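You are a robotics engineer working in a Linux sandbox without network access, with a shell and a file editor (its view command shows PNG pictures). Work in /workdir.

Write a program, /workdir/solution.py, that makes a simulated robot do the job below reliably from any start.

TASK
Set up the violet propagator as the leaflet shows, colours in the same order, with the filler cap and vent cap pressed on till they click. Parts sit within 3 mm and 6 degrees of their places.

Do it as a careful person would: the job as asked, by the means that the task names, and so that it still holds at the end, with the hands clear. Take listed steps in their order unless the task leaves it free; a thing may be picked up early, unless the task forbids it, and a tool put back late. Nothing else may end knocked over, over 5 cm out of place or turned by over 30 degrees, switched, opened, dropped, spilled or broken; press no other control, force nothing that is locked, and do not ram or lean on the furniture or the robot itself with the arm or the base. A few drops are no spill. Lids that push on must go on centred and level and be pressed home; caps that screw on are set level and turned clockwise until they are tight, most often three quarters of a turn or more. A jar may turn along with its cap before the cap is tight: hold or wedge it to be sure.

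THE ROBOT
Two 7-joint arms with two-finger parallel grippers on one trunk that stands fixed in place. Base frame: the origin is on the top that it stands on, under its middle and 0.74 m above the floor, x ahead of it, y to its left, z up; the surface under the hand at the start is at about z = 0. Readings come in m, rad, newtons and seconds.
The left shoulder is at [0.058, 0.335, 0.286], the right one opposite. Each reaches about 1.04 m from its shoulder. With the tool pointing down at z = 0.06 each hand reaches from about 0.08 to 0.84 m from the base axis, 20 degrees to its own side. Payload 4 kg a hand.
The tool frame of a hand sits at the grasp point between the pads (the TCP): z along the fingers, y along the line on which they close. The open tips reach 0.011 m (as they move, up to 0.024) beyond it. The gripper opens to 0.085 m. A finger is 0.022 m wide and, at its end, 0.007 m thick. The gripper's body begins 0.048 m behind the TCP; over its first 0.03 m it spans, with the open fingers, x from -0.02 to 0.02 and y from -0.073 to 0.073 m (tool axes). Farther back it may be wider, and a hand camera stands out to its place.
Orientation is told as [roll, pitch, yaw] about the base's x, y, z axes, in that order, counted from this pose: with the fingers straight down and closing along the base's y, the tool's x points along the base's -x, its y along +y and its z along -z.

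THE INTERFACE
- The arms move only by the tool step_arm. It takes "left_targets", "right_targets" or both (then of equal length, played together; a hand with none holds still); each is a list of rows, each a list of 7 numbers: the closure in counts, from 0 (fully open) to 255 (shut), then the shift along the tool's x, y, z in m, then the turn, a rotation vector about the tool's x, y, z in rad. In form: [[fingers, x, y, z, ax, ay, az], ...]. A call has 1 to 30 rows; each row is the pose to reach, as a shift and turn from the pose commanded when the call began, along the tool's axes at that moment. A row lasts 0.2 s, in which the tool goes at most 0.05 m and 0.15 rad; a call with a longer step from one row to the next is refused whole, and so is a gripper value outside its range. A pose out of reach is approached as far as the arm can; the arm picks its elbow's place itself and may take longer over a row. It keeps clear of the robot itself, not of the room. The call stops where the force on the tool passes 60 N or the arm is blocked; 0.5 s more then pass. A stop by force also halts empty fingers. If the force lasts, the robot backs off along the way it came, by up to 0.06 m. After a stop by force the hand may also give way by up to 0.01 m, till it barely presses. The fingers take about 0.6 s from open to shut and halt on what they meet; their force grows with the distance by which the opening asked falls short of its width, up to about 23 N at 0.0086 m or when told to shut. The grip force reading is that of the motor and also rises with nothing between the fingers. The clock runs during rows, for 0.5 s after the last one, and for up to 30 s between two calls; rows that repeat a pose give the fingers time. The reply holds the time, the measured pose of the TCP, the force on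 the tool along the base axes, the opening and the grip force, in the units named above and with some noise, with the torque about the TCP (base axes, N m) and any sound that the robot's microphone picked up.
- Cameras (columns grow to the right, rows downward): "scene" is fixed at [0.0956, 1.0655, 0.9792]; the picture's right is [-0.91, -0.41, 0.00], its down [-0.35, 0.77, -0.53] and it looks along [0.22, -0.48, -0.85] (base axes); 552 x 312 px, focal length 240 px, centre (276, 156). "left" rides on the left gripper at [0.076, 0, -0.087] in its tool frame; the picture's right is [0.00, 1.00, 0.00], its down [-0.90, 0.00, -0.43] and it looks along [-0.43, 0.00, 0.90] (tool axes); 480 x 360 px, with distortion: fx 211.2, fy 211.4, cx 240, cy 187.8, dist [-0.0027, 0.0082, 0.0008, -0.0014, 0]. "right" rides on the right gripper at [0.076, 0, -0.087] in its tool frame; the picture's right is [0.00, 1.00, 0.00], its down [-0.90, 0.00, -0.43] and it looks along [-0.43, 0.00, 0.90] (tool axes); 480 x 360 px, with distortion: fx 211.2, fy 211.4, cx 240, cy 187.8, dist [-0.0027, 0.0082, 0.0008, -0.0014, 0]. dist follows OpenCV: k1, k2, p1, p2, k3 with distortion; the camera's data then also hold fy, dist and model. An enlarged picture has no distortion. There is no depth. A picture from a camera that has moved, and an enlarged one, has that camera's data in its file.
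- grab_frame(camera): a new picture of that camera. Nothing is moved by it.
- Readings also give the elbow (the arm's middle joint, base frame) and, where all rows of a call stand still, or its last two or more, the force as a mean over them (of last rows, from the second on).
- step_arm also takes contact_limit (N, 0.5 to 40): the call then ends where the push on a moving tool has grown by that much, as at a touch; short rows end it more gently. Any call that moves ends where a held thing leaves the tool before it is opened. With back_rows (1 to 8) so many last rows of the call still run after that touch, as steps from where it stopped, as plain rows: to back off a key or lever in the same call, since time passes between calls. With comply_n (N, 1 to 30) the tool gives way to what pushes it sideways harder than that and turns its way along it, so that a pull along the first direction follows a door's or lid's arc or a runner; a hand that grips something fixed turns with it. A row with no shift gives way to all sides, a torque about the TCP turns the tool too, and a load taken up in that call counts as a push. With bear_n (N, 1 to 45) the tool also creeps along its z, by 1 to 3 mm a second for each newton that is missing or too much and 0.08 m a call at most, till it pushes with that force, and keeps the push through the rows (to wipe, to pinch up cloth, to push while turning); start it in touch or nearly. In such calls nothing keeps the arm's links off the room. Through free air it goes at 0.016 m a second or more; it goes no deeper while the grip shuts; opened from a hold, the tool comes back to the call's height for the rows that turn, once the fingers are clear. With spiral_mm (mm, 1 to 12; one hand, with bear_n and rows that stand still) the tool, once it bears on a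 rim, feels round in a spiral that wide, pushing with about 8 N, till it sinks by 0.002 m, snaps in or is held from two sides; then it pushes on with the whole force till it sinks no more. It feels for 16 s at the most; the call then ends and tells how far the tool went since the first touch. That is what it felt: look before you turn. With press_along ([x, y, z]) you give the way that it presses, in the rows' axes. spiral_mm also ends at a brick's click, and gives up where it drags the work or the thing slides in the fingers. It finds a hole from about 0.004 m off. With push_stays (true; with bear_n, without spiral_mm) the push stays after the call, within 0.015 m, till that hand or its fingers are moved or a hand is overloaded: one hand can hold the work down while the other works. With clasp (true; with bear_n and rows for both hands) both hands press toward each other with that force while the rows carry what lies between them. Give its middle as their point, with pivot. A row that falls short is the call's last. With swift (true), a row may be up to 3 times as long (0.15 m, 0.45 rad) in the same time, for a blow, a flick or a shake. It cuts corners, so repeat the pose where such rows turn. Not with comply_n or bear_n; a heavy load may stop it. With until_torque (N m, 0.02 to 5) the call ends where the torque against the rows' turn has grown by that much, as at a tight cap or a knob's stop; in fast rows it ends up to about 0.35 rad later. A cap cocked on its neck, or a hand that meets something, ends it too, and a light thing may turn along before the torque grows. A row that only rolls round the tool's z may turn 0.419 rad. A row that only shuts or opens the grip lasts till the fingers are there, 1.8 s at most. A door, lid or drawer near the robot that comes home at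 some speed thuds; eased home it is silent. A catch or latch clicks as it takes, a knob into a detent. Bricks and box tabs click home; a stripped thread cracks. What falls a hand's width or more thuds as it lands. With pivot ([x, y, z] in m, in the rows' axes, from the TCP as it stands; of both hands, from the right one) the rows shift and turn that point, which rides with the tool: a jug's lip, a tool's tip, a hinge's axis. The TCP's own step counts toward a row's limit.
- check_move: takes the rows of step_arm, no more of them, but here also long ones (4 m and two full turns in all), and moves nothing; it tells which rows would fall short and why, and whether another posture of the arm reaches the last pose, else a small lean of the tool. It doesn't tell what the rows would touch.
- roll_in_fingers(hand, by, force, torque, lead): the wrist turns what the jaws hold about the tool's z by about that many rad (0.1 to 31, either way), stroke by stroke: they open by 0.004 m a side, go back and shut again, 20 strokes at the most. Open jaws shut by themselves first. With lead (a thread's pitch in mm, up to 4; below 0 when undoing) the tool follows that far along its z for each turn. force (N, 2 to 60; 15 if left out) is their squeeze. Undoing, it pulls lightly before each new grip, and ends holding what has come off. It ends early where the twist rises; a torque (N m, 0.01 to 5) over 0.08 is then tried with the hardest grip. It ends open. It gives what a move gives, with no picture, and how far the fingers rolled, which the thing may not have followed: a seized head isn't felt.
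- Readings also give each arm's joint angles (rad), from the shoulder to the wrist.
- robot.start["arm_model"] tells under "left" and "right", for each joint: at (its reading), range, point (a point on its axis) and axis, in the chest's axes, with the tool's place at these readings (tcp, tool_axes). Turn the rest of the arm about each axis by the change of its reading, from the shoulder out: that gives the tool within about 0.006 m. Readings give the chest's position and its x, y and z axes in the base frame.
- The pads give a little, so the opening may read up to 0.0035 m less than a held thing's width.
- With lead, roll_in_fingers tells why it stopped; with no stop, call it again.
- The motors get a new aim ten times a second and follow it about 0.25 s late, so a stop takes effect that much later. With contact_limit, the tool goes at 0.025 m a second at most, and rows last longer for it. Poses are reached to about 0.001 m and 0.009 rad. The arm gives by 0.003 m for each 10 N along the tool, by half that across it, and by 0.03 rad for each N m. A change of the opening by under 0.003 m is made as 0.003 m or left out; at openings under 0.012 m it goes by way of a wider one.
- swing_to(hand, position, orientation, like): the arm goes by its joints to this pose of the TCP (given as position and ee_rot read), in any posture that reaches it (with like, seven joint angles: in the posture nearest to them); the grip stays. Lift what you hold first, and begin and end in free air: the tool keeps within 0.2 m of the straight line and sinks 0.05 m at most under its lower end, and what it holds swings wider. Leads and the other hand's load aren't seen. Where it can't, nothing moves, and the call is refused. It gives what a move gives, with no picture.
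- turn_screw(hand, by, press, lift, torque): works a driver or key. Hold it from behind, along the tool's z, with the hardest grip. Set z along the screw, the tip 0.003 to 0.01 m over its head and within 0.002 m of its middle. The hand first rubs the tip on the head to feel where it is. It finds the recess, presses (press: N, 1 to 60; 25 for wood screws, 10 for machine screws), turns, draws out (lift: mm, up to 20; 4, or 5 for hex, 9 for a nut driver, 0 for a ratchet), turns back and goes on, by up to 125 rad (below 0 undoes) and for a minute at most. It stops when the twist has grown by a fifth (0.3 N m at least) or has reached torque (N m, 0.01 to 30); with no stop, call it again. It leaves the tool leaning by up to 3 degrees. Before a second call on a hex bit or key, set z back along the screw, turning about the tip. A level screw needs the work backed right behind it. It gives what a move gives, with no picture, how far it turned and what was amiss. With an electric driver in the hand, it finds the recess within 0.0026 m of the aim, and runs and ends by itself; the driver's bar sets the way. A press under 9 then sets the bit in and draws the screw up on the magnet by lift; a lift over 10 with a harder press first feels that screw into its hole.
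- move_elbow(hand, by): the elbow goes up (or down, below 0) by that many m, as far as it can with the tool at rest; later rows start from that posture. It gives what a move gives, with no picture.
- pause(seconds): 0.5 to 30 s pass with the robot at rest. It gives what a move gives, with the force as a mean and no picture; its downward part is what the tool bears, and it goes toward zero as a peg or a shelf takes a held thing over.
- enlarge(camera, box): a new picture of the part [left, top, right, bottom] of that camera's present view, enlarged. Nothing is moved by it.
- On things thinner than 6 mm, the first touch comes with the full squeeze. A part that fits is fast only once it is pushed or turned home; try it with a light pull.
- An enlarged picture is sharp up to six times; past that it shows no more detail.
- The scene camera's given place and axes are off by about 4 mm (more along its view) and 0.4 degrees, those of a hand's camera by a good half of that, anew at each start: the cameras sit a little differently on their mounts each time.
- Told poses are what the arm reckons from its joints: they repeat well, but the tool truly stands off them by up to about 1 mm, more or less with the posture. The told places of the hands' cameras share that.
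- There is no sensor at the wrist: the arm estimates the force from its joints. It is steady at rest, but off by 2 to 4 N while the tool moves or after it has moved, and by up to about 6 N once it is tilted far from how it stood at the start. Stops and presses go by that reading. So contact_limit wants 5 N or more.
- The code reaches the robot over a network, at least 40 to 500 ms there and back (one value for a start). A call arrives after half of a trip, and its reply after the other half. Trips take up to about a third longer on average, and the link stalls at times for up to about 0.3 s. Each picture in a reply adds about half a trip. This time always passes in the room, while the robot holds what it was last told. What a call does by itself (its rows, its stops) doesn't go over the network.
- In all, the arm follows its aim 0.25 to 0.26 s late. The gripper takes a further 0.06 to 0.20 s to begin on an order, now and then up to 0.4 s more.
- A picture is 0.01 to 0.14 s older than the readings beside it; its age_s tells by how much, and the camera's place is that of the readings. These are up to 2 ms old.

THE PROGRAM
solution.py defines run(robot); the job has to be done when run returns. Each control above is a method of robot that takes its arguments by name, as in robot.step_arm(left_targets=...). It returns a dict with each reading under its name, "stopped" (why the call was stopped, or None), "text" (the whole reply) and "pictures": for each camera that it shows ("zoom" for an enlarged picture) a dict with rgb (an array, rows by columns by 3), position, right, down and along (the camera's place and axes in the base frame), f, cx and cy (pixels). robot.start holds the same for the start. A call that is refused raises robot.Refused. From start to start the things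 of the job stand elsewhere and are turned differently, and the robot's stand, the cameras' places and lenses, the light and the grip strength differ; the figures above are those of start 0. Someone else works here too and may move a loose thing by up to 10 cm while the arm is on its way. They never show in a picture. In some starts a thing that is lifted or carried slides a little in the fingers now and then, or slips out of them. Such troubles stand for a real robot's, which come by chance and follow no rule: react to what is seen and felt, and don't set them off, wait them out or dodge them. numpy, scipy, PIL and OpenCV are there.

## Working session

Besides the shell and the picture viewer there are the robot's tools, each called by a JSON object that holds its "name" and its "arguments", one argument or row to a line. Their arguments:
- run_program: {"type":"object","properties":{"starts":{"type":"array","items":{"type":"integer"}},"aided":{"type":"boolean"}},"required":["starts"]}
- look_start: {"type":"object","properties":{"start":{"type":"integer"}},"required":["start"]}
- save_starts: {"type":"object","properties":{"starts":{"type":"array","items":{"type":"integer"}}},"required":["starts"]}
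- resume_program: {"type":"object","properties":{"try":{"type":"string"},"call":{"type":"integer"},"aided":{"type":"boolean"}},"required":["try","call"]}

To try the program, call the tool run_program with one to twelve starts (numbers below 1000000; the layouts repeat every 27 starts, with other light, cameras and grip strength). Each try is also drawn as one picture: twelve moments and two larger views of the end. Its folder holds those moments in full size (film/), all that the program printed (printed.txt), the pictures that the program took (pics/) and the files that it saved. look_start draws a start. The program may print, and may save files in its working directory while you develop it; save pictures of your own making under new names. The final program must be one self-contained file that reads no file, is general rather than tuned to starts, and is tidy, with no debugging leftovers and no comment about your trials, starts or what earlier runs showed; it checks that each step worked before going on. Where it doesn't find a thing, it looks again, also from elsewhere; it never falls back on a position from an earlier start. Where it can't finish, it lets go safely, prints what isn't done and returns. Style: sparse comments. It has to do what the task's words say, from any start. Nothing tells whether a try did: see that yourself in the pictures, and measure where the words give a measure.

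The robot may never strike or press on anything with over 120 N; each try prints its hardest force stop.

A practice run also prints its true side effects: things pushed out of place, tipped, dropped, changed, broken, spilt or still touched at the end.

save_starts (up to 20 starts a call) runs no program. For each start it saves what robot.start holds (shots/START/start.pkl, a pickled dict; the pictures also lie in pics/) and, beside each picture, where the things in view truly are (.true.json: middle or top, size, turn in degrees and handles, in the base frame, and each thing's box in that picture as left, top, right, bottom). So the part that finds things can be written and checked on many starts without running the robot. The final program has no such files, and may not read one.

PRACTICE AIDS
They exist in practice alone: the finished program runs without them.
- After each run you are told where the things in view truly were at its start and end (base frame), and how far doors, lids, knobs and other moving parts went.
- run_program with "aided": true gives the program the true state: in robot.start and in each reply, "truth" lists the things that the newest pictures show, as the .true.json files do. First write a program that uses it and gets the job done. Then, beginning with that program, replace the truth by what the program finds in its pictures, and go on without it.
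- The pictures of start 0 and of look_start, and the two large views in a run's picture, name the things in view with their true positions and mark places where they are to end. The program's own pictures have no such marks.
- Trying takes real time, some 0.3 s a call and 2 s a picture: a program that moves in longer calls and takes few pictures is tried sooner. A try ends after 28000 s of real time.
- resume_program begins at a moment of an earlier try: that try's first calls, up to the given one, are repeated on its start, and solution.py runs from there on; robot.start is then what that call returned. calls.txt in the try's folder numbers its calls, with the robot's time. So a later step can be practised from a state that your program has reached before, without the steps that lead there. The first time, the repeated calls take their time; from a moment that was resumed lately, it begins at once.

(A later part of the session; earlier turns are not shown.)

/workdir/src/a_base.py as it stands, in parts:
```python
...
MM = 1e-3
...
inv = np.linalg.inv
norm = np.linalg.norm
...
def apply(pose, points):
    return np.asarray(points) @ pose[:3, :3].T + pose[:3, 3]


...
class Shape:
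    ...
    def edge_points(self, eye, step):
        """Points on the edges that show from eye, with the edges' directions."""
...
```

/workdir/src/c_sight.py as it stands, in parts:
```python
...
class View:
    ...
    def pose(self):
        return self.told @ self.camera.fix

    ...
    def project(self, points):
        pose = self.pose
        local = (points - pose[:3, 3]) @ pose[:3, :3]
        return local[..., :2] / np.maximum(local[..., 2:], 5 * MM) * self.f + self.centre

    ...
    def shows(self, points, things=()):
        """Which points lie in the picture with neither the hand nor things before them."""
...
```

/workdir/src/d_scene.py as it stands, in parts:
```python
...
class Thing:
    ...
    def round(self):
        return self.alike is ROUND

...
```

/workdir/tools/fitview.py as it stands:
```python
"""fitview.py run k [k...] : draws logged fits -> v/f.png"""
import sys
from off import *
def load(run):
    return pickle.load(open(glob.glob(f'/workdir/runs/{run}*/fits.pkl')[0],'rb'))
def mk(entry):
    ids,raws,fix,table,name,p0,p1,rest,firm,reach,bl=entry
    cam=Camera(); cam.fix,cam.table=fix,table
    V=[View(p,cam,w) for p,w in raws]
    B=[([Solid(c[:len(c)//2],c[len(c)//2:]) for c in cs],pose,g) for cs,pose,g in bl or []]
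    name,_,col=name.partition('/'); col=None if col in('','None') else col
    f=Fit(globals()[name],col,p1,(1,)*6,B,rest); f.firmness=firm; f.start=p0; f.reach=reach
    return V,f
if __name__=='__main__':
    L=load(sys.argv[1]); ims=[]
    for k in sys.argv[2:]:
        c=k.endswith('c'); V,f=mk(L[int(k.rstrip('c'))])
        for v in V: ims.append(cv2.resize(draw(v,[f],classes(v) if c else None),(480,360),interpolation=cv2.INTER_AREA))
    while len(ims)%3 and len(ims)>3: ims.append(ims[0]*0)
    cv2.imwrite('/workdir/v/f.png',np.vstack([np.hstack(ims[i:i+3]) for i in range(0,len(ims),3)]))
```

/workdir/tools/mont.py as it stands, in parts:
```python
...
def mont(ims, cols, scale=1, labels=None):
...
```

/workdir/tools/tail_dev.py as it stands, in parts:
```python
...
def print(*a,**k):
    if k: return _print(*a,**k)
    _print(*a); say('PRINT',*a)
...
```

{"name": "run_program", "arguments": {
  "starts": [3,4,5,6]
}}

```text
start 3: the program ran to its end; ended at 515 s after 421 calls; force stops 1, the hardest at 89 N; side effects: vp dome is still touched; picture: runs/017_start3/film.png
truly, at the start (base frame, m): water trough middle [0.448, 0.532, 0.024], turned -92.0 degrees; pot holder middle [0.311, 0.779, 0.034], turned 3.0 degrees; pink pot middle [0.298, 0.362, 0.037], turned 122.0 degrees; pink plant label middle [0.466, 0.242, 0.03], turned -101.0 degrees; blue pot middle [0.148, 0.501, 0.037], turned -107.0 degrees; blue plant label middle [0.481, 0.32, 0.03], turned -101.0 degrees; yellow pot middle [0.316, 0.229, 0.037], turned -28.0 degrees; yellow plant label middle [0.458, 0.202, 0.03], turned -101.0 degrees; purple pot middle [0.17, 0.311, 0.037], turned 47.0 degrees; purple plant label middle [0.472, 0.281, 0.03], turned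 -101.0 degrees; clear dome middle [0.312, 0.973, 0.048], turned 170.0 degrees; filler cap middle [0.176, 0.608, 0.008], turned 5.0 degrees; vent cap middle [0.342, 0.597, 0.007], turned -96.0 degrees; propagator leaflet middle [0.643, 0.558, 0.133], turned -90.0 degrees; hanger hook middle [0.395, 0.015, 0.071], turned -90.0 degrees; hook block middle [0.395, 0.015, 0.01], turned -90.0 degrees
truly, at the end (base frame, m): water trough middle [0.445, 0.535, 0.024], turned -99.0 degrees; pot holder middle [0.446, 0.536, 0.038], turned 81.0 degrees; pink pot middle [0.413, 0.422, 0.048], turned 141.0 degrees; pink plant label middle [0.462, 0.414, 0.066], turned -99.0 degrees; blue pot middle [0.423, 0.491, 0.048], turned -139.0 degrees; blue plant label middle [0.474, 0.483, 0.066], turned -99.0 degrees; yellow pot middle [0.439, 0.585, 0.048], turned 71.0 degrees; yellow plant label middle [0.488, 0.58, 0.066], turned -100.0 degrees; purple pot middle [0.452, 0.654, 0.048], turned 172.0 degrees; purple plant label middle [0.501, 0.648, 0.066], turned -99.0 degrees; clear dome middle [0.446, 0.535, 0.087], turned 81.0 degrees; filler cap middle [0.479, 0.53, 0.052], turned -57.0 degrees; vent cap middle [0.528, 0.482, 0.019], turned -100.0 degrees; propagator leaflet middle [0.643, 0.558, 0.133], turned -90.0 degrees; label stand middle [0.465, 0.262, 0.011], turned -101.0 degrees; nectar dish middle [0.35, -0.37, 0.048], turned -90.0 degrees
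the vent cap does not go in
the vent cap cannot be lined up
the left arm was stopped: stopped in row 1 (left hand): the held thing left the tool; the commanded pose is now the measured one
stopped: stopped (left hand): the force on the tool passed its limit at 89 N (the readings are from after the stop); the commanded pose is now the measured one

start 4: the program ran to its end; ended at 566 s after 396 calls; force stops 0; side effects: none; picture: runs/017_start4/film.png
truly, at the start (base frame, m): water trough middle [0.307, 0.647, 0.024], turned -90.0 degrees; pot holder middle [0.222, 0.92, 0.034], turned 3.0 degrees; pink pot middle [0.154, 0.376, 0.037], turned 88.0 degrees; pink plant label middle [0.332, 0.296, 0.03], turned -81.0 degrees; blue pot middle [0.468, 0.323, 0.037], turned -23.0 degrees; blue plant label middle [0.32, 0.375, 0.03], turned -81.0 degrees; yellow pot middle [0.146, 0.653, 0.037], turned -4.0 degrees; yellow plant label middle [0.338, 0.256, 0.03], turned -81.0 degrees; purple pot middle [0.202, 0.289, 0.037], turned -63.0 degrees; purple plant label middle [0.325, 0.335, 0.03], turned -81.0 degrees; clear dome middle [0.17, 1.086, 0.048], turned 167.0 degrees; filler cap middle [0.192, 0.819, 0.008], turned 47.0 degrees; vent cap middle [0.01, 0.656, 0.007], turned 63.0 degrees; propagator leaflet middle [0.486, 0.614, 0.133], turned -89.0 degrees; hanger hook middle [0.295, 0.115, 0.071], turned -90.0 degrees; hook block middle [0.295, 0.115, 0.01], turned -90.0 degrees
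truly, at the end (base frame, m): water trough middle [0.305, 0.651, 0.024], turned -90.0 degrees; pot holder middle [0.304, 0.65, 0.038], turned -90.0 degrees; pink pot middle [0.317, 0.768, 0.048], turned -108.0 degrees; pink plant label middle [0.266, 0.768, 0.066], turned -90.0 degrees; blue pot middle [0.319, 0.698, 0.048], turned 66.0 degrees; blue plant label middle [0.268, 0.698, 0.066], turned -90.0 degrees; yellow pot middle [0.318, 0.603, 0.048], turned -31.0 degrees; yellow plant label middle [0.269, 0.603, 0.066], turned -90.0 degrees; purple pot middle [0.318, 0.533, 0.048], turned -120.0 degrees; purple plant label middle [0.269, 0.532, 0.066], turned -90.0 degrees; clear dome middle [0.306, 0.65, 0.088], turned 90.0 degrees; filler cap middle [0.27, 0.65, 0.052], turned 33.0 degrees; vent cap middle [0.306, 0.65, 0.134], turned 23.0 degrees; nectar dish middle [0.25, -0.27, 0.048], turned -90.0 degrees
the vent cap does not go in

start 5: the program ran to its end; ended at 617 s after 397 calls; force stops 1, the hardest at 61 N; side effects: vp dome is still touched; vp vent is still touched; picture: runs/017_start5/film.png
truly, at the start (base frame, m): water trough middle [0.339, 0.663, 0.024], turned -90.0 degrees; pot holder middle [0.328, 0.923, 0.034], turned 2.0 degrees; pink pot middle [0.17, 0.595, 0.037], turned -63.0 degrees; pink plant label middle [0.275, 0.298, 0.03], turned -86.0 degrees; blue pot middle [0.172, 0.311, 0.037], turned -9.0 degrees; blue plant label middle [0.27, 0.377, 0.03], turned -86.0 degrees; yellow pot middle [0.185, 0.39, 0.037], turned 166.0 degrees; yellow plant label middle [0.278, 0.258, 0.03], turned -86.0 degrees; purple pot middle [0.004, 0.478, 0.037], turned 131.0 degrees; purple plant label middle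 [0.271, 0.337, 0.03], turned -86.0 degrees; clear dome middle [0.293, 1.105, 0.048], turned -13.0 degrees; filler cap middle [0.082, 0.661, 0.008], turned -139.0 degrees; vent cap middle [0.211, 0.506, 0.007], turned 15.0 degrees; propagator leaflet middle [0.536, 0.621, 0.133], turned -90.0 degrees; hanger hook middle [0.295, 0.115, 0.071], turned -90.0 degrees; hook block middle [0.295, 0.115, 0.01], turned -90.0 degrees
truly, at the end (base frame, m): water trough middle [0.34, 0.663, 0.024], turned -90.0 degrees; pot holder middle [0.341, 0.664, 0.038], turned -90.0 degrees; pink pot middle [0.355, 0.782, 0.048], turned -66.0 degrees; pink plant label middle [0.304, 0.783, 0.066], turned -90.0 degrees; blue pot middle [0.356, 0.712, 0.048], turned 99.0 degrees; blue plant label middle [0.304, 0.713, 0.066], turned -90.0 degrees; yellow pot middle [0.354, 0.616, 0.048], turned -144.0 degrees; purple pot middle [0.355, 0.546, 0.048], turned -16.0 degrees; clear dome middle [0.346, 0.663, 0.094], turned -90.0 degrees; filler cap middle [0.307, 0.664, 0.052], turned -170.0 degrees; vent cap middle [0.349, 0.693, 0.138], turned -5.0 degrees; propagator leaflet middle [0.536, 0.621, 0.133], turned -90.0 degrees; label stand middle [0.268, 0.317, 0.011], turned -85.0 degrees; nectar dish middle [0.25, -0.27, 0.048], turned -90.0 degrees
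the vent cap did not click
the vent cap did not click
the vent cap did not click
.py", line 1443, in install
    raise Trouble(f"the {thing.name} could not be put in its place")
<run_path>.Trouble: the vent cap could not be put in its place

start 6: the program ran to its end; ended at 567 s after 490 calls; force stops 0; side effects: vp vent is still touched; picture: runs/017_start6/film.png
truly, at the start (base frame, m): water trough middle [0.393, 0.192, 0.024], turned -86.0 degrees; pot holder middle [0.272, 0.471, 0.034], turned 14.0 degrees; pink pot middle [0.102, 0.212, 0.037], turned 37.0 degrees; pink plant label middle [0.4, -0.143, 0.03], turned -117.0 degrees; blue pot middle [0.127, -0.113, 0.037], turned 104.0 degrees; blue plant label middle [0.436, -0.072, 0.03], turned -117.0 degrees; yellow pot middle [0.252, 0.133, 0.037], turned -50.0 degrees; yellow plant label middle [0.382, -0.179, 0.03], turned -117.0 degrees; purple pot middle [0.209, -0.056, 0.037], turned 121.0 degrees; purple plant label middle [0.417, -0.107, 0.03], turned -117.0 degrees; clear dome middle [0.337, 0.657, 0.048], turned 177.0 degrees; filler cap middle [0.156, 0.014, 0.008], turned -49.0 degrees; vent cap middle [0.299, -0.05, 0.007], turned -47.0 degrees; propagator leaflet middle [0.581, 0.2, 0.133], turned -90.0 degrees; label stand middle [0.408, -0.125, 0.011], turned -117.0 degrees; hanger hook middle [0.345, -0.335, 0.071], turned -90.0 degrees
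truly, at the end (base frame, m): water trough middle [0.394, 0.193, 0.024], turned -86.0 degrees; pot holder middle [0.394, 0.192, 0.038], turned 94.0 degrees; pink pot middle [0.389, 0.074, 0.048], turned 3.0 degrees; pink plant label middle [0.44, 0.077, 0.066], turned -86.0 degrees; blue pot middle [0.383, 0.144, 0.048], turned 155.0 degrees; blue plant label middle [0.435, 0.147, 0.066], turned -86.0 degrees; yellow pot middle [0.376, 0.239, 0.048], turned -88.0 degrees; yellow plant label middle [0.437, 0.279, 0.062], turned -86.0 degrees; purple pot middle [0.372, 0.309, 0.048], turned -168.0 degrees; purple plant label middle [0.419, 0.313, 0.066], turned -86.0 degrees; clear dome middle [0.394, 0.192, 0.092], turned 94.0 degrees; filler cap middle [0.428, 0.195, 0.052], turned 11.0 degrees; vent cap middle [0.393, 0.184, 0.147], turned 170.0 degrees; propagator leaflet middle [0.581, 0.2, 0.133], turned -90.0 degrees; label stand middle [0.397, -0.119, 0.011], turned -118.0 degrees; hanger hook middle [0.345, -0.335, 0.071], turned -90.0 degrees
the vent cap does not go in
the vent cap does not go in
the vent cap does not go in
.py", line 1443, in install
    raise Trouble(f"the {thing.name} could not be put in its place")
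<run_path>.Trouble: the vent cap could not be put in its place
```

```bash
cd /workdir; cat > tools/brief.sh <<'E'
#!/bin/bash
# brief.sh RUN : events other than routine fits
grep -v "^ *File\|^  *[~^]" /workdir/runs/$1*/log.txt | grep -E "LEFT|PRINT|REFUSED|heard|Error|stopped|calib" | sed -E 's/ +/ /g' | cut -c1-${2:-150}
E
chmod +x tools/brief.sh; for s in 3 4 5 6; do echo == $s; grep -h LEFT runs/017_start$s/log.txt | awk '{printf "%s%s:%s ", substr($7,1,3), substr($8,1,1), $4}'; echo; done; sed -n '/PLAN dome/,$p' runs/017_start4/log.txt | sed -E 's/ +/ /g' | cut -c1-170 | head -44
```

```text
== 3
hol:0.6 pinp:1.3 blup:-0.4 yelp:0.2 purp:-1.0 pinl:1.0 blul:0.6 yell:0.9 purl:0.5 filc:2.0 dom:3.3 venc:12.9 venc:12.6 venc:12.3 venc:12.7 venc:12.4 venc:12.2 venc:11.6 venc:12.1 venc:14.3 venc:12.9 venc:13.1 venc:9.6 
== 4
hol:0.6 pinp:-1.3 blup:0.8 yelp:0.8 purp:-0.5 pinl:0.8 blul:2.5 yell:0.1 purl:0.3 filc:2.2 dom:5.9 dom:7.3 dom:-0.1 venc:7.0 venc:6.5 venc:6.5 venc:6.6 venc:6.6 venc:9.8 venc:1.1 
== 5
hol:0.8 pinp:0.8 blup:-0.7 yelp:-0.3 purp:-0.3 pinl:-0.1 blul:-0.8 yell:0.1 purl:1.1 filc:2.2 dom:7.2 dom:4.5 dom:2.8 venc:12.2 venc:12.0 venc:7.2 venc:4.6 venc:-3.9 venc:-3.8 
== 6
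hol:0.8 pinp:-0.5 blup:0.6 yelp:0.5 purp:0.6 pinl:13.3 pinl:2.8 blul:1.0 yell:12.2 yell:11.0 yell:8.8 yell:-2.4 purl:0.6 filc:2.5 dom:4.6 dom:6.7 dom:2.8 venc:7.8 venc:10.7 venc:9.7 venc:11.8 venc:11.4 venc:11.4 venc:11.4 venc:11.5 venc:11.0 venc:10.8 venc:11.5 venc:11.8 venc:10.2 venc:10.8 venc:11.3 venc:10.8 venc:10.6 venc:11.1 
 286 439.5 PLAN dome ('left', 'yaw -103', 'tilt 17') 0.2s
 292 448.7 fit#84 dome sup 0.67 col 1.00 at [170.6,1087.,-0.1] 167.0 chg [-1.2,-2.2,-0.1][-0.3,0.2,0.2] 
 292 448.7 fit#85 dome sup 0.75 col 1.00 at [170.1,1086.7,0.] 167.1 chg [2.2,-1.8,0.][-0.2,-0.1,-0.9] 
 292 448.7 fit#86 dome sup 0.67 col 1.00 at [170.6,1087.,-0.1] 167.0 chg [-0.5,-0.4,-0.2][-0.1,0.2,-0.] 
 294 452.6 l step_arm {'contact_limit': 8} moved [-0.5,1.1,-28.6] z 103.3 F [0.4,0.4,-0.1] w 54.1 
 297 456.2 fit#87 dome sup 0.69 col 1.00 at [169.7,1085.8,32.5] 167.3 chg [0.8,1.4,-2.2][-0.3,-0.7,0.2] 
 297 456.2 STATE after take dome
 302 464.0 fit#88 trough sup 0.60 col 1.00 at [306.5,646.2,0.2] -89.8 chg [1.3,0.4,0.2][0.,0.,-0.4] 
 303 464.0 fit#89 dome sup 0.77 col 1.00 at [306.6,648.8,111.5] 90.3 chg [0.9,-0.4,2.6][0.1,-0.4,-0.1] seat [-2.6,0.1,70.3][-0.9,-0.2,-179.9]
 303 464.0 fit#90 trough sup 0.58 col 1.00 at [306.7,646.2,0.2] -89.9 chg [0.,0.2,0.][-0.,-0.,-0.] 
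 305 467.3 fit#91 dome sup 0.78 col 1.00 at [307.3,645.7,53.7] 90.2 chg [-0.8,-0.2,0.2][-0.3,-0.3,-0.1] seat [0.5,0.6,12.5][-0.2,0.4,-180.]
 305 467.3 fit#92 trough sup 0.74 col 1.00 at [306.6,647.8,-0.1] -89.8 chg [-1.6,-0.,-0.3][-0.,0.,0.] 
 307 468.6 fit#93 dome sup 0.77 col 1.00 at [306.8,648.9,50.3] 90.2 chg [0.7,-0.2,-0.4][0.,0.3,-0.] seat [-1.1,0.2,9.4][0.3,0.4,-180.]
 307 468.6 fit#94 trough sup 0.77 col 1.00 at [306.,647.8,0.] -89.8 chg [-0.1,-0.7,0.1][0.,-0.,-0.] 
 308 471.0 l step_arm {'contact_limit': 6} moved [0.8,0.,-3.3] z 149.9 F [0.9,-0.1,-1.4] w 32.6 TOUCH7
 308 471.0 LEFT 5.9 of 9.2 dome
 310 472.1 fit#95 dome sup 0.69 col 1.00 at [305.4,647.4,54.] 89.7 chg [-0.1,2.2,1.7][0.5,-0.6,-0.4] seat [0.4,-0.6,13.][0.,0.5,179.5]
 310 472.1 fit#96 trough sup 0.53 col 1.00 at [306.1,648.8,-0.] -89.8 chg [-1.,0.1,-0.1][0.,0.,0.] 
 312 473.3 fit#97 dome sup 0.70 col 1.00 at [305.8,648.3,51.3] 90.2 chg [-1.5,-0.2,0.3][-0.2,-0.6,-0.] seat [0.6,-0.3,10.3][1.6,-0.2,180.]
 312 473.3 fit#98 trough sup 0.53 col 1.00 at [305.9,649.3,0.1] -89.7 chg [-0.4,-0.2,0.1][-0.,-0.,0.1] 
 314 474.5 fit#99 dome sup 0.69 col 1.00 at [305.8,648.4,53.9] 90.1 chg [-0.2,0.3,0.5][0.1,0.1,-0.1] seat [0.9,-0.1,12.9][-0.4,0.2,179.9]
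 314 474.5 fit#100 trough sup 0.74 col 1.00 at [305.3,649.6,-0.] -89.8 chg [-0.4,-0.6,-0.1][0.,0.,-0.] 
 316 475.7 fit#101 dome sup 0.67 col 1.00 at [304.,651.3,49.3] 90.6 chg [0.6,1.,-1.5][0.3,-0.3,0.4] seat [-1.6,-1.3,8.3][-1.2,-0.6,-179.6]
 316 475.7 fit#102 trough sup 0.54 col 1.00 at [305.5,648.7,0.] -89.7 chg [0.9,0.2,0.][0.,-0.,0.1] 
 318 476.9 fit#103 dome sup 0.67 col 1.00 at [305.3,649.5,53.] 90.7 chg [0.1,0.2,0.4][0.1,-0.1,-0.] seat [-0.7,-0.2,12.][0.2,-0.,-179.6]
 318 476.9 fit#104 trough sup 0.49 col 1.00 at [304.7,649.2,0.] -89.7 chg [-0.5,-0.8,0.][-0.,0.,0.] 
 319 479.5 l step_arm {'contact_limit': 6} moved [0.3,0.2,-4.7] z 150.0 F [0.1,-0.3,-0.6] w 32.6 TOUCH8
 319 479.5 LEFT 7.3 of 12.0 dome
 321 480.4 fit#105 dome sup 0.70 col 1.00 at [303.9,647.,48.1] 90.3 chg [-0.3,1.5,-3.9][0.4,0.3,-0.] seat [2.2,-0.9,7.1][1.4,-0.9,-180.]
 321 480.4 fit#106 trough sup 0.60 col 1.00 at [302.7,649.8,-0.1] -89.7 chg [-0.6,-2.,-0.2][0.,0.,-0.] 
 323 481.7 fit#107 dome sup 0.69 col 1.00 at [304.1,651.,50.6] 90.3 chg [-0.3,-0.,-3.7][0.,0.2,-0.1] seat [-1.2,1.5,9.7][0.2,-0.2,180.]
 323 481.7 fit#108 trough sup 0.66 col 1.00 at [303.1,650.3,0.2] -89.7 chg [-0.4,0.4,0.3][-0.,-0.,-0.] 
 324 485.0 l step_arm {'contact_limit': 6} moved [-0.6,0.2,-9.6] z 150.5 F [-0.3,-0.1,-0.4] w 32.6 TOUCH11
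 324 485.0 LEFT -0.1 of 9.5 dome
 327 487.7 fit#109 dome sup 0.68 col 1.00 at [304.1,651.4,41.5] 90.5 chg [1.2,-1.,0.3][-0.2,1.,0.1] seat [-1.2,1.,0.3][1.6,0.3,-179.9]
 327 487.7 STATE after set_in dome
 327 487.7 PLAN vent cap ('left', 'yaw -98', 'tilt 0') 1.1s
 331 494.6 fit#110 vent cap sup 0.83 col 0.85 at [11.3,656.1,0.4] 157.7 chg [-0.5,-0.7,0.7][0.,-0.1,0.4] 
 333 497.7 l step_arm {'contact_limit': 8} moved [0.3,1.4,-21.8] z 25.6 F [0.7,1.2,0.4] w 57.6 
 336 500.8 fit#111 vent cap sup 0.86 col 0.84 at [12.,655.8,36.1] 157.6 chg [-0.3,0.5,0.6][-0.,0.1,-0.2] 
 336 500.8 STATE after take vent cap
 340 505.2 fit#112 dome sup 0.50 col 1.00 at [306.3,654.7,41.4] 90.7 chg [4.4,-3.3,0.2][0.,-0.,0.4] seat [-4.4,3.3,0.2][-0.,-0.,-179.6]
 340 505.2 fit#113 dome sup 0.32 col 1.00 at [70.5,682.,41.] 91.7 chg [-0.1,-1.2,41.][-0.1,0.,-2.3] 
 340 505.2 fit#114 dome sup 0.32 col 1.00 at [70.6,682.,41.] 91.8 chg [-0.,-0.1,0.][-0.,-0.,0.] 
```

```bash
cd /workdir/tools; cat > pic.py <<'P'
"""pic.py RUN k[:x0,y0,x1,y1][r] ... raw/overlay picture of the last view of fit k, large"""
import sys
from fitview import *
def raw(v,gain=None):
    return np.asarray(v.rawrgb)[...,::-1].copy()
def show(run,specs,cols=2,size=(720,540)):
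    L=load(run); ims=[]
    for a in specs:
        plain=a.endswith('r'); a=a.rstrip('r'); ks,_,b=a.partition(':'); ks=[int(k) for k in ks.split('+')]
        V,f=mk(L[ks[0]]); v=V[-1]; rgb=np.asarray(L[ks[0]][1][-1][0]['rgb'],np.float32)[...,::-1]
        h,w=rgb.shape[:2]; x0,y0,x1,y1=[float(t) for t in b.split(',')] if b else (0,0,1,1)
        k=size[0]/((x1-x0)*w); im=cv2.warpAffine(np.clip(rgb*150/np.percentile(rgb,75),0,255).astype(np.uint8),np.array([[k,0,-x0*w*k+(k-1)/2],[0,k,-y0*h*k+(k-1)/2]]),size,flags=cv2.INTER_CUBIC)
        for j,kk in enumerate([] if plain else ks):
            f=mk(L[kk])[1]
            p,_=f.shape.edge_points(apply(inv(f.pose),v.eye),max(9/k*norm(f.pose[:3,3]-v.eye)/v.f,.3*MM)); p=apply(f.pose,p); p=p[v.shows(p,f.blockers)]
            for u in (v.project(p)-(x0*w,y0*h))*k+(k-1)/2: cv2.circle(im,tuple(np.round(u*16).astype(int)),12,[(255,255,0),(0,0,255)][j],-1,cv2.LINE_AA,4)
        ims.append(im)
    cv2.imwrite('/workdir/v/f.png',mont(ims,min(cols,len(ims))))
if __name__=='__main__': show(sys.argv[1],sys.argv[2:])
P
python3 pic.py 017_start4 93r 93+94 112r 112; python3 -c "
from fitview import *
L=load('017_start4'); print(L[93][1][0][0]['rgb'].shape, L[93][1][0][0]['f'])"
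```

```text
(358, 480, 3) 210.9
```

View /workdir/v/f.png

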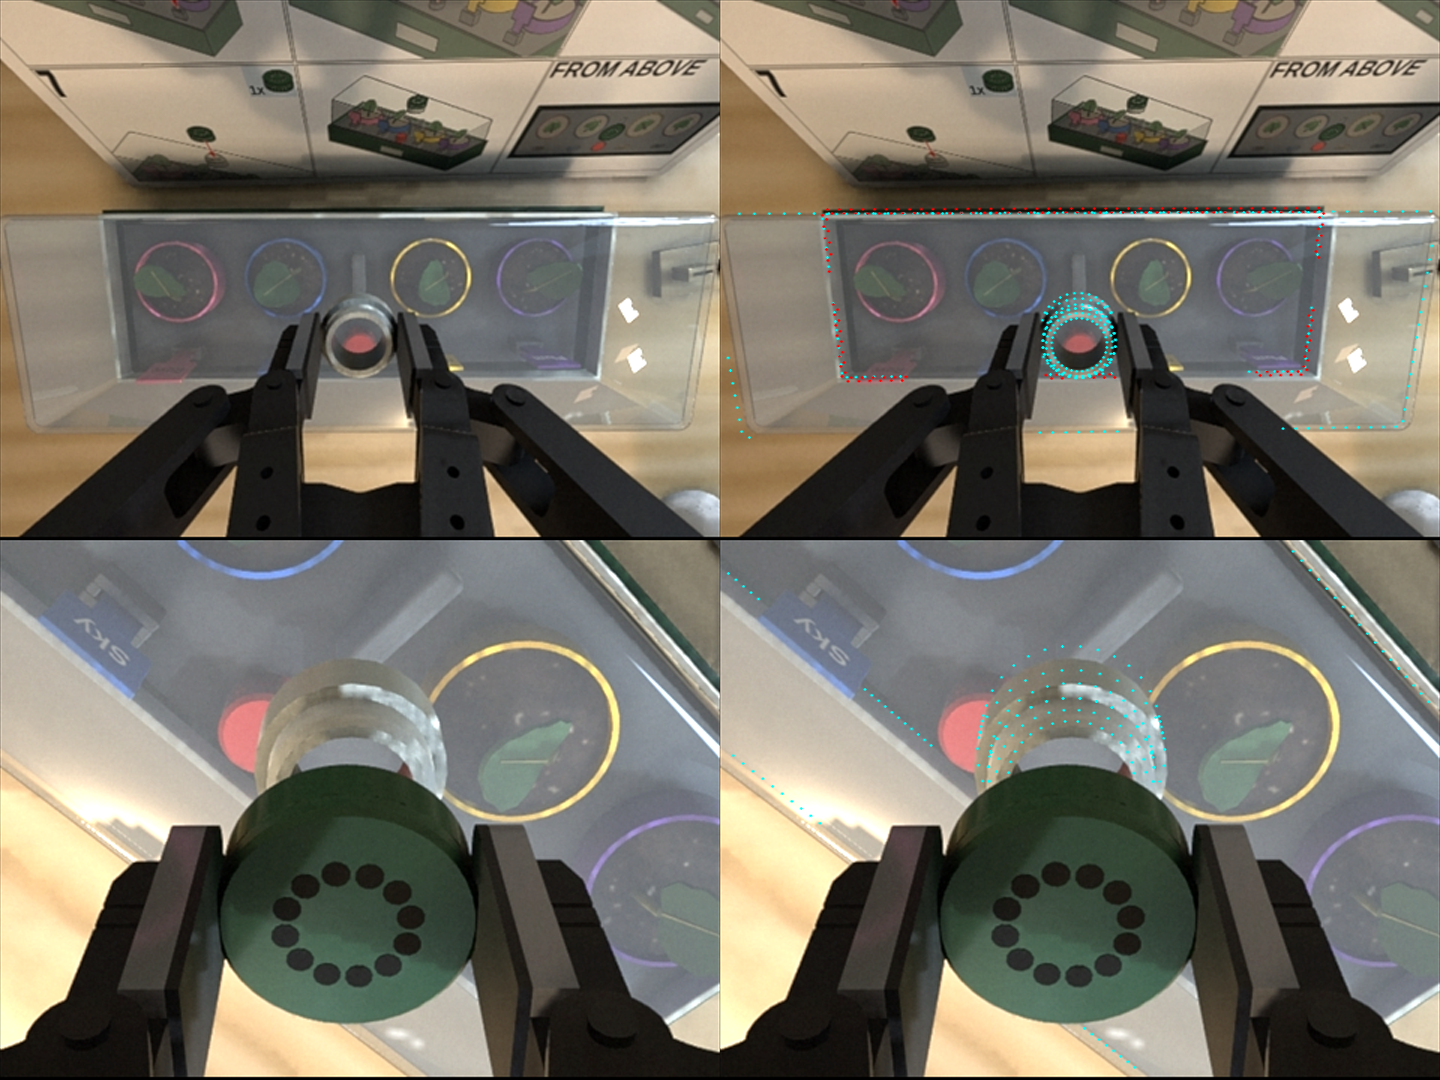

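```bash
cd /workdir; sed -n '/PLAN yellow label/,/PLAN purple label/p' runs/017_start6/log.txt | sed -E 's/ +/ /g; s/ at \[[^]]*\] [-0-9.]*//' | cut -c1-150 | head -36
```

```text
 211 297.3 PLAN yellow label ('left', 'yaw 63', 'tilt 0') 0.1s
 215 301.8 fit#66 yellow label sup 0.85 col 0.64 chg [-6.8,2.3,1.1][-0.,-1.4,2.6] 
 217 304.6 l step_arm {'contact_limit': 8} moved [-2.9,0.6,-27.6] z 58.7 F [-0.3,-0.4,1.2] w 22.0 
 220 307.6 fit#67 yellow label sup 0.92 col 0.21 chg [0.2,-1.,0.2][-0.2,-0.,0.1] 
 220 307.6 STATE after take yellow label
 224 312.0 fit#68 holder sup 0.77 col 0.99 chg [-0.,-0.8,0.2][-0.2,-0.2,-0.1] seat [-0.,-0.8,0.2][-0.2,-0.2,-0.1]
 225 312.0 fit#69 yellow label sup 0.11 col 0.00 chg [0.9,-0.,0.4][-0.,-0.1,0.] seat [1.6,1.4,35.3][0.3,0.2,0.2]
 225 312.0 fit#70 holder sup 0.90 col 1.00 chg [0.,0.2,-0.3][0.2,0.2,-0.] seat [0.,0.2,-0.3][0.2,0.2,-0.]
 227 314.0 fit#71 yellow label sup 0.76 col 0.00 chg [-0.,0.4,0.4][0.1,0.1,0.1] seat [0.3,0.6,18.1][-0.,0.1,0.1]
 227 314.0 fit#72 holder sup 0.84 col 0.99 chg [-0.1,0.,-0.1][0.,-0.,0.] seat [-0.1,0.,-0.1][0.,-0.,0.]
 229 315.0 fit#73 yellow label sup 0.73 col 0.36 chg [-1.7,0.5,-0.7][0.6,0.1,-0.2] seat [-2.1,0.6,12.8][0.6,0.2,-0.1]
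 229 315.0 fit#74 holder sup 0.70 col 1.00 chg [0.2,-0.1,-0.1][0.,0.,-0.] seat [0.2,-0.1,-0.1][0.,0.,-0.]
 231 316.0 fit#75 yellow label sup 0.70 col 0.29 chg [-0.6,0.9,-0.1][0.3,0.,0.2] seat [-1.,0.8,18.][0.4,-0.1,0.1]
 231 316.0 fit#76 holder sup 0.82 col 1.00 chg [-0.1,0.1,0.1][-0.,0.,0.] seat [-0.1,0.1,0.1][-0.,0.,0.]
 232 318.3 l step_arm {'contact_limit': 6} moved [0.8,0.8,-5.6] z 107.3 F [-0.2,0.1,0.5] w 2.0 TOUCH7
 232 318.3 LEFT 12.2 of 17.8 yellow label
 234 319.0 fit#77 yellow label sup 0.79 col 0.00 chg [1.8,0.2,1.2][-0.1,-0.2,0.2] seat [1.7,0.6,18.3][0.3,-0.2,0.3]
 234 319.0 fit#78 holder sup 0.86 col 1.00 chg [0.,-0.,0.1][-0.,-0.,0.] seat [0.,-0.,0.1][-0.,-0.,0.]
 236 320.0 fit#79 yellow label sup 0.69 col 0.19 chg [-2.,0.8,-0.8][0.3,0.1,-0.1] seat [-2.6,0.9,13.7][0.3,-0.,-0.1]
 236 320.0 fit#80 holder sup 0.80 col 1.00 chg [0.3,0.1,-0.1][0.,0.,-0.] seat [0.3,0.1,-0.1][0.,0.,-0.]
 238 321.0 fit#81 yellow label sup 0.62 col 0.32 chg [-0.1,-1.9,0.][-0.4,0.,-0.6] seat [-0.1,-1.9,17.2][-0.8,0.2,-0.7]
 238 321.0 fit#82 holder sup 0.85 col 0.99 chg [-0.5,-0.,0.2][-0.,-0.,0.] seat [-0.5,-0.,0.2][-0.,-0.,0.]
 240 322.0 fit#83 yellow label sup 0.75 col 0.41 chg [-2.2,-0.1,-1.7][-0.9,-0.4,-0.2] seat [-2.,-0.2,12.8][-0.6,-0.5,-0.1]
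 240 322.0 fit#84 holder sup 0.83 col 1.00 chg [0.3,-0.2,-0.2][0.,0.,-0.] seat [0.3,-0.2,-0.2][0.,0.,-0.]
 241 324.1 l step_arm {'contact_limit': 6} moved [0.1,1.,-2.] z 107.3 F [-0.8,1.6,0.2] w 2.0 TOUCH6
 241 324.1 LEFT 11.0 of 13.0 yellow label
 243 325.0 fit#85 yellow label sup 0.86 col 0.27 chg [-1.9,-0.,-0.9][0.1,0.2,-0.2] seat [-3.9,0.,15.9][-0.6,-0.2,-0.3]
 243 325.0 fit#86 holder sup 0.77 col 1.00 chg [-0.2,-0.,-0.][0.,-0.,-0.] seat [-0.2,-0.,-0.][0.,-0.,-0.]
 245 326.1 fit#87 yellow label sup 0.59 col 0.27 chg [1.4,-0.5,0.9][-0.7,0.2,-0.3] seat [1.,-0.,18.6][-0.8,0.2,-0.1]
 245 326.1 fit#88 holder sup 0.82 col 0.99 chg [-0.2,0.1,0.][-0.,0.,0.] seat [-0.2,0.1,0.][-0.,0.,0.]
 247 327.1 fit#89 yellow label sup 0.76 col 0.12 chg [-2.4,-1.2,-0.8][0.3,0.2,-0.2] seat [-2.1,-0.3,13.5][0.2,0.3,-0.3]
 247 327.1 fit#90 holder sup 0.75 col 1.00 chg [0.3,-0.1,0.1][-0.,-0.,-0.] seat [0.3,-0.1,0.1][-0.,-0.,-0.]
 249 328.1 fit#91 yellow label sup 0.49 col 0.29 chg [0.4,1.4,0.2][0.4,0.1,0.2] seat [0.7,2.6,17.3][0.8,-0.1,0.4]
 249 328.1 fit#92 holder sup 0.83 col 1.00 chg [0.1,0.2,-0.1][0.,0.,0.] seat [0.1,0.2,-0.1][0.,0.,0.]
 251 329.1 fit#93 yellow label sup 0.78 col 0.27 chg [-2.6,0.3,-1.3][0.3,-0.1,-0.2] seat [-2.8,-0.2,14.][-0.,0.1,-0.3]
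 251 329.1 fit#94 holder sup 0.69 col 0.99 chg [-0.3,-0.2,0.][-0.,0.,0.] seat [-0.3,-0.2,0.][-0.,0.,0.]
```

```bash
cd /workdir; ls; ls src tools runs; wc -l src/*
```

```text
pics
runs
shots
solution.py
src
start0
tools
v
runs:
003_start12
004_start13
005_start0
005_start1
005_start12
005_start27
005_start3
005_start6
006_start15
007_start15
008_start15
009_start15
010_start15
011_start0
011_start12
011_start16
011_start21
011_start23
011_start24
011_start25
011_start4
011_start7
011_start9
012_start1
013_start1
014_start1
015_start1
016_start1
016_start2
016_start3
016_start4
017_start3
017_start4
017_start5
017_start6

src:
a_base.py
b_arm.py
c_sight.py
d_scene.py
e_room.py
f_job.py

tools:
brief.sh
build.sh
eng.py
fit_holder.py
fit_rest.py
fitview.py
holder.pkl
lib0.py
lib1.py
mont.py
off.py
pic.py
show_survey.py
state.py
stats.py
t.py
t_find.py
t_plan.py
t_refit.py
t_why.py
tail_dev.py
tail_survey.py
truth.py
  265 src/a_base.py
  143 src/b_arm.py
  281 src/c_sight.py
  293 src/d_scene.py
  146 src/e_room.py
  330 src/f_job.py
 1458 total
```

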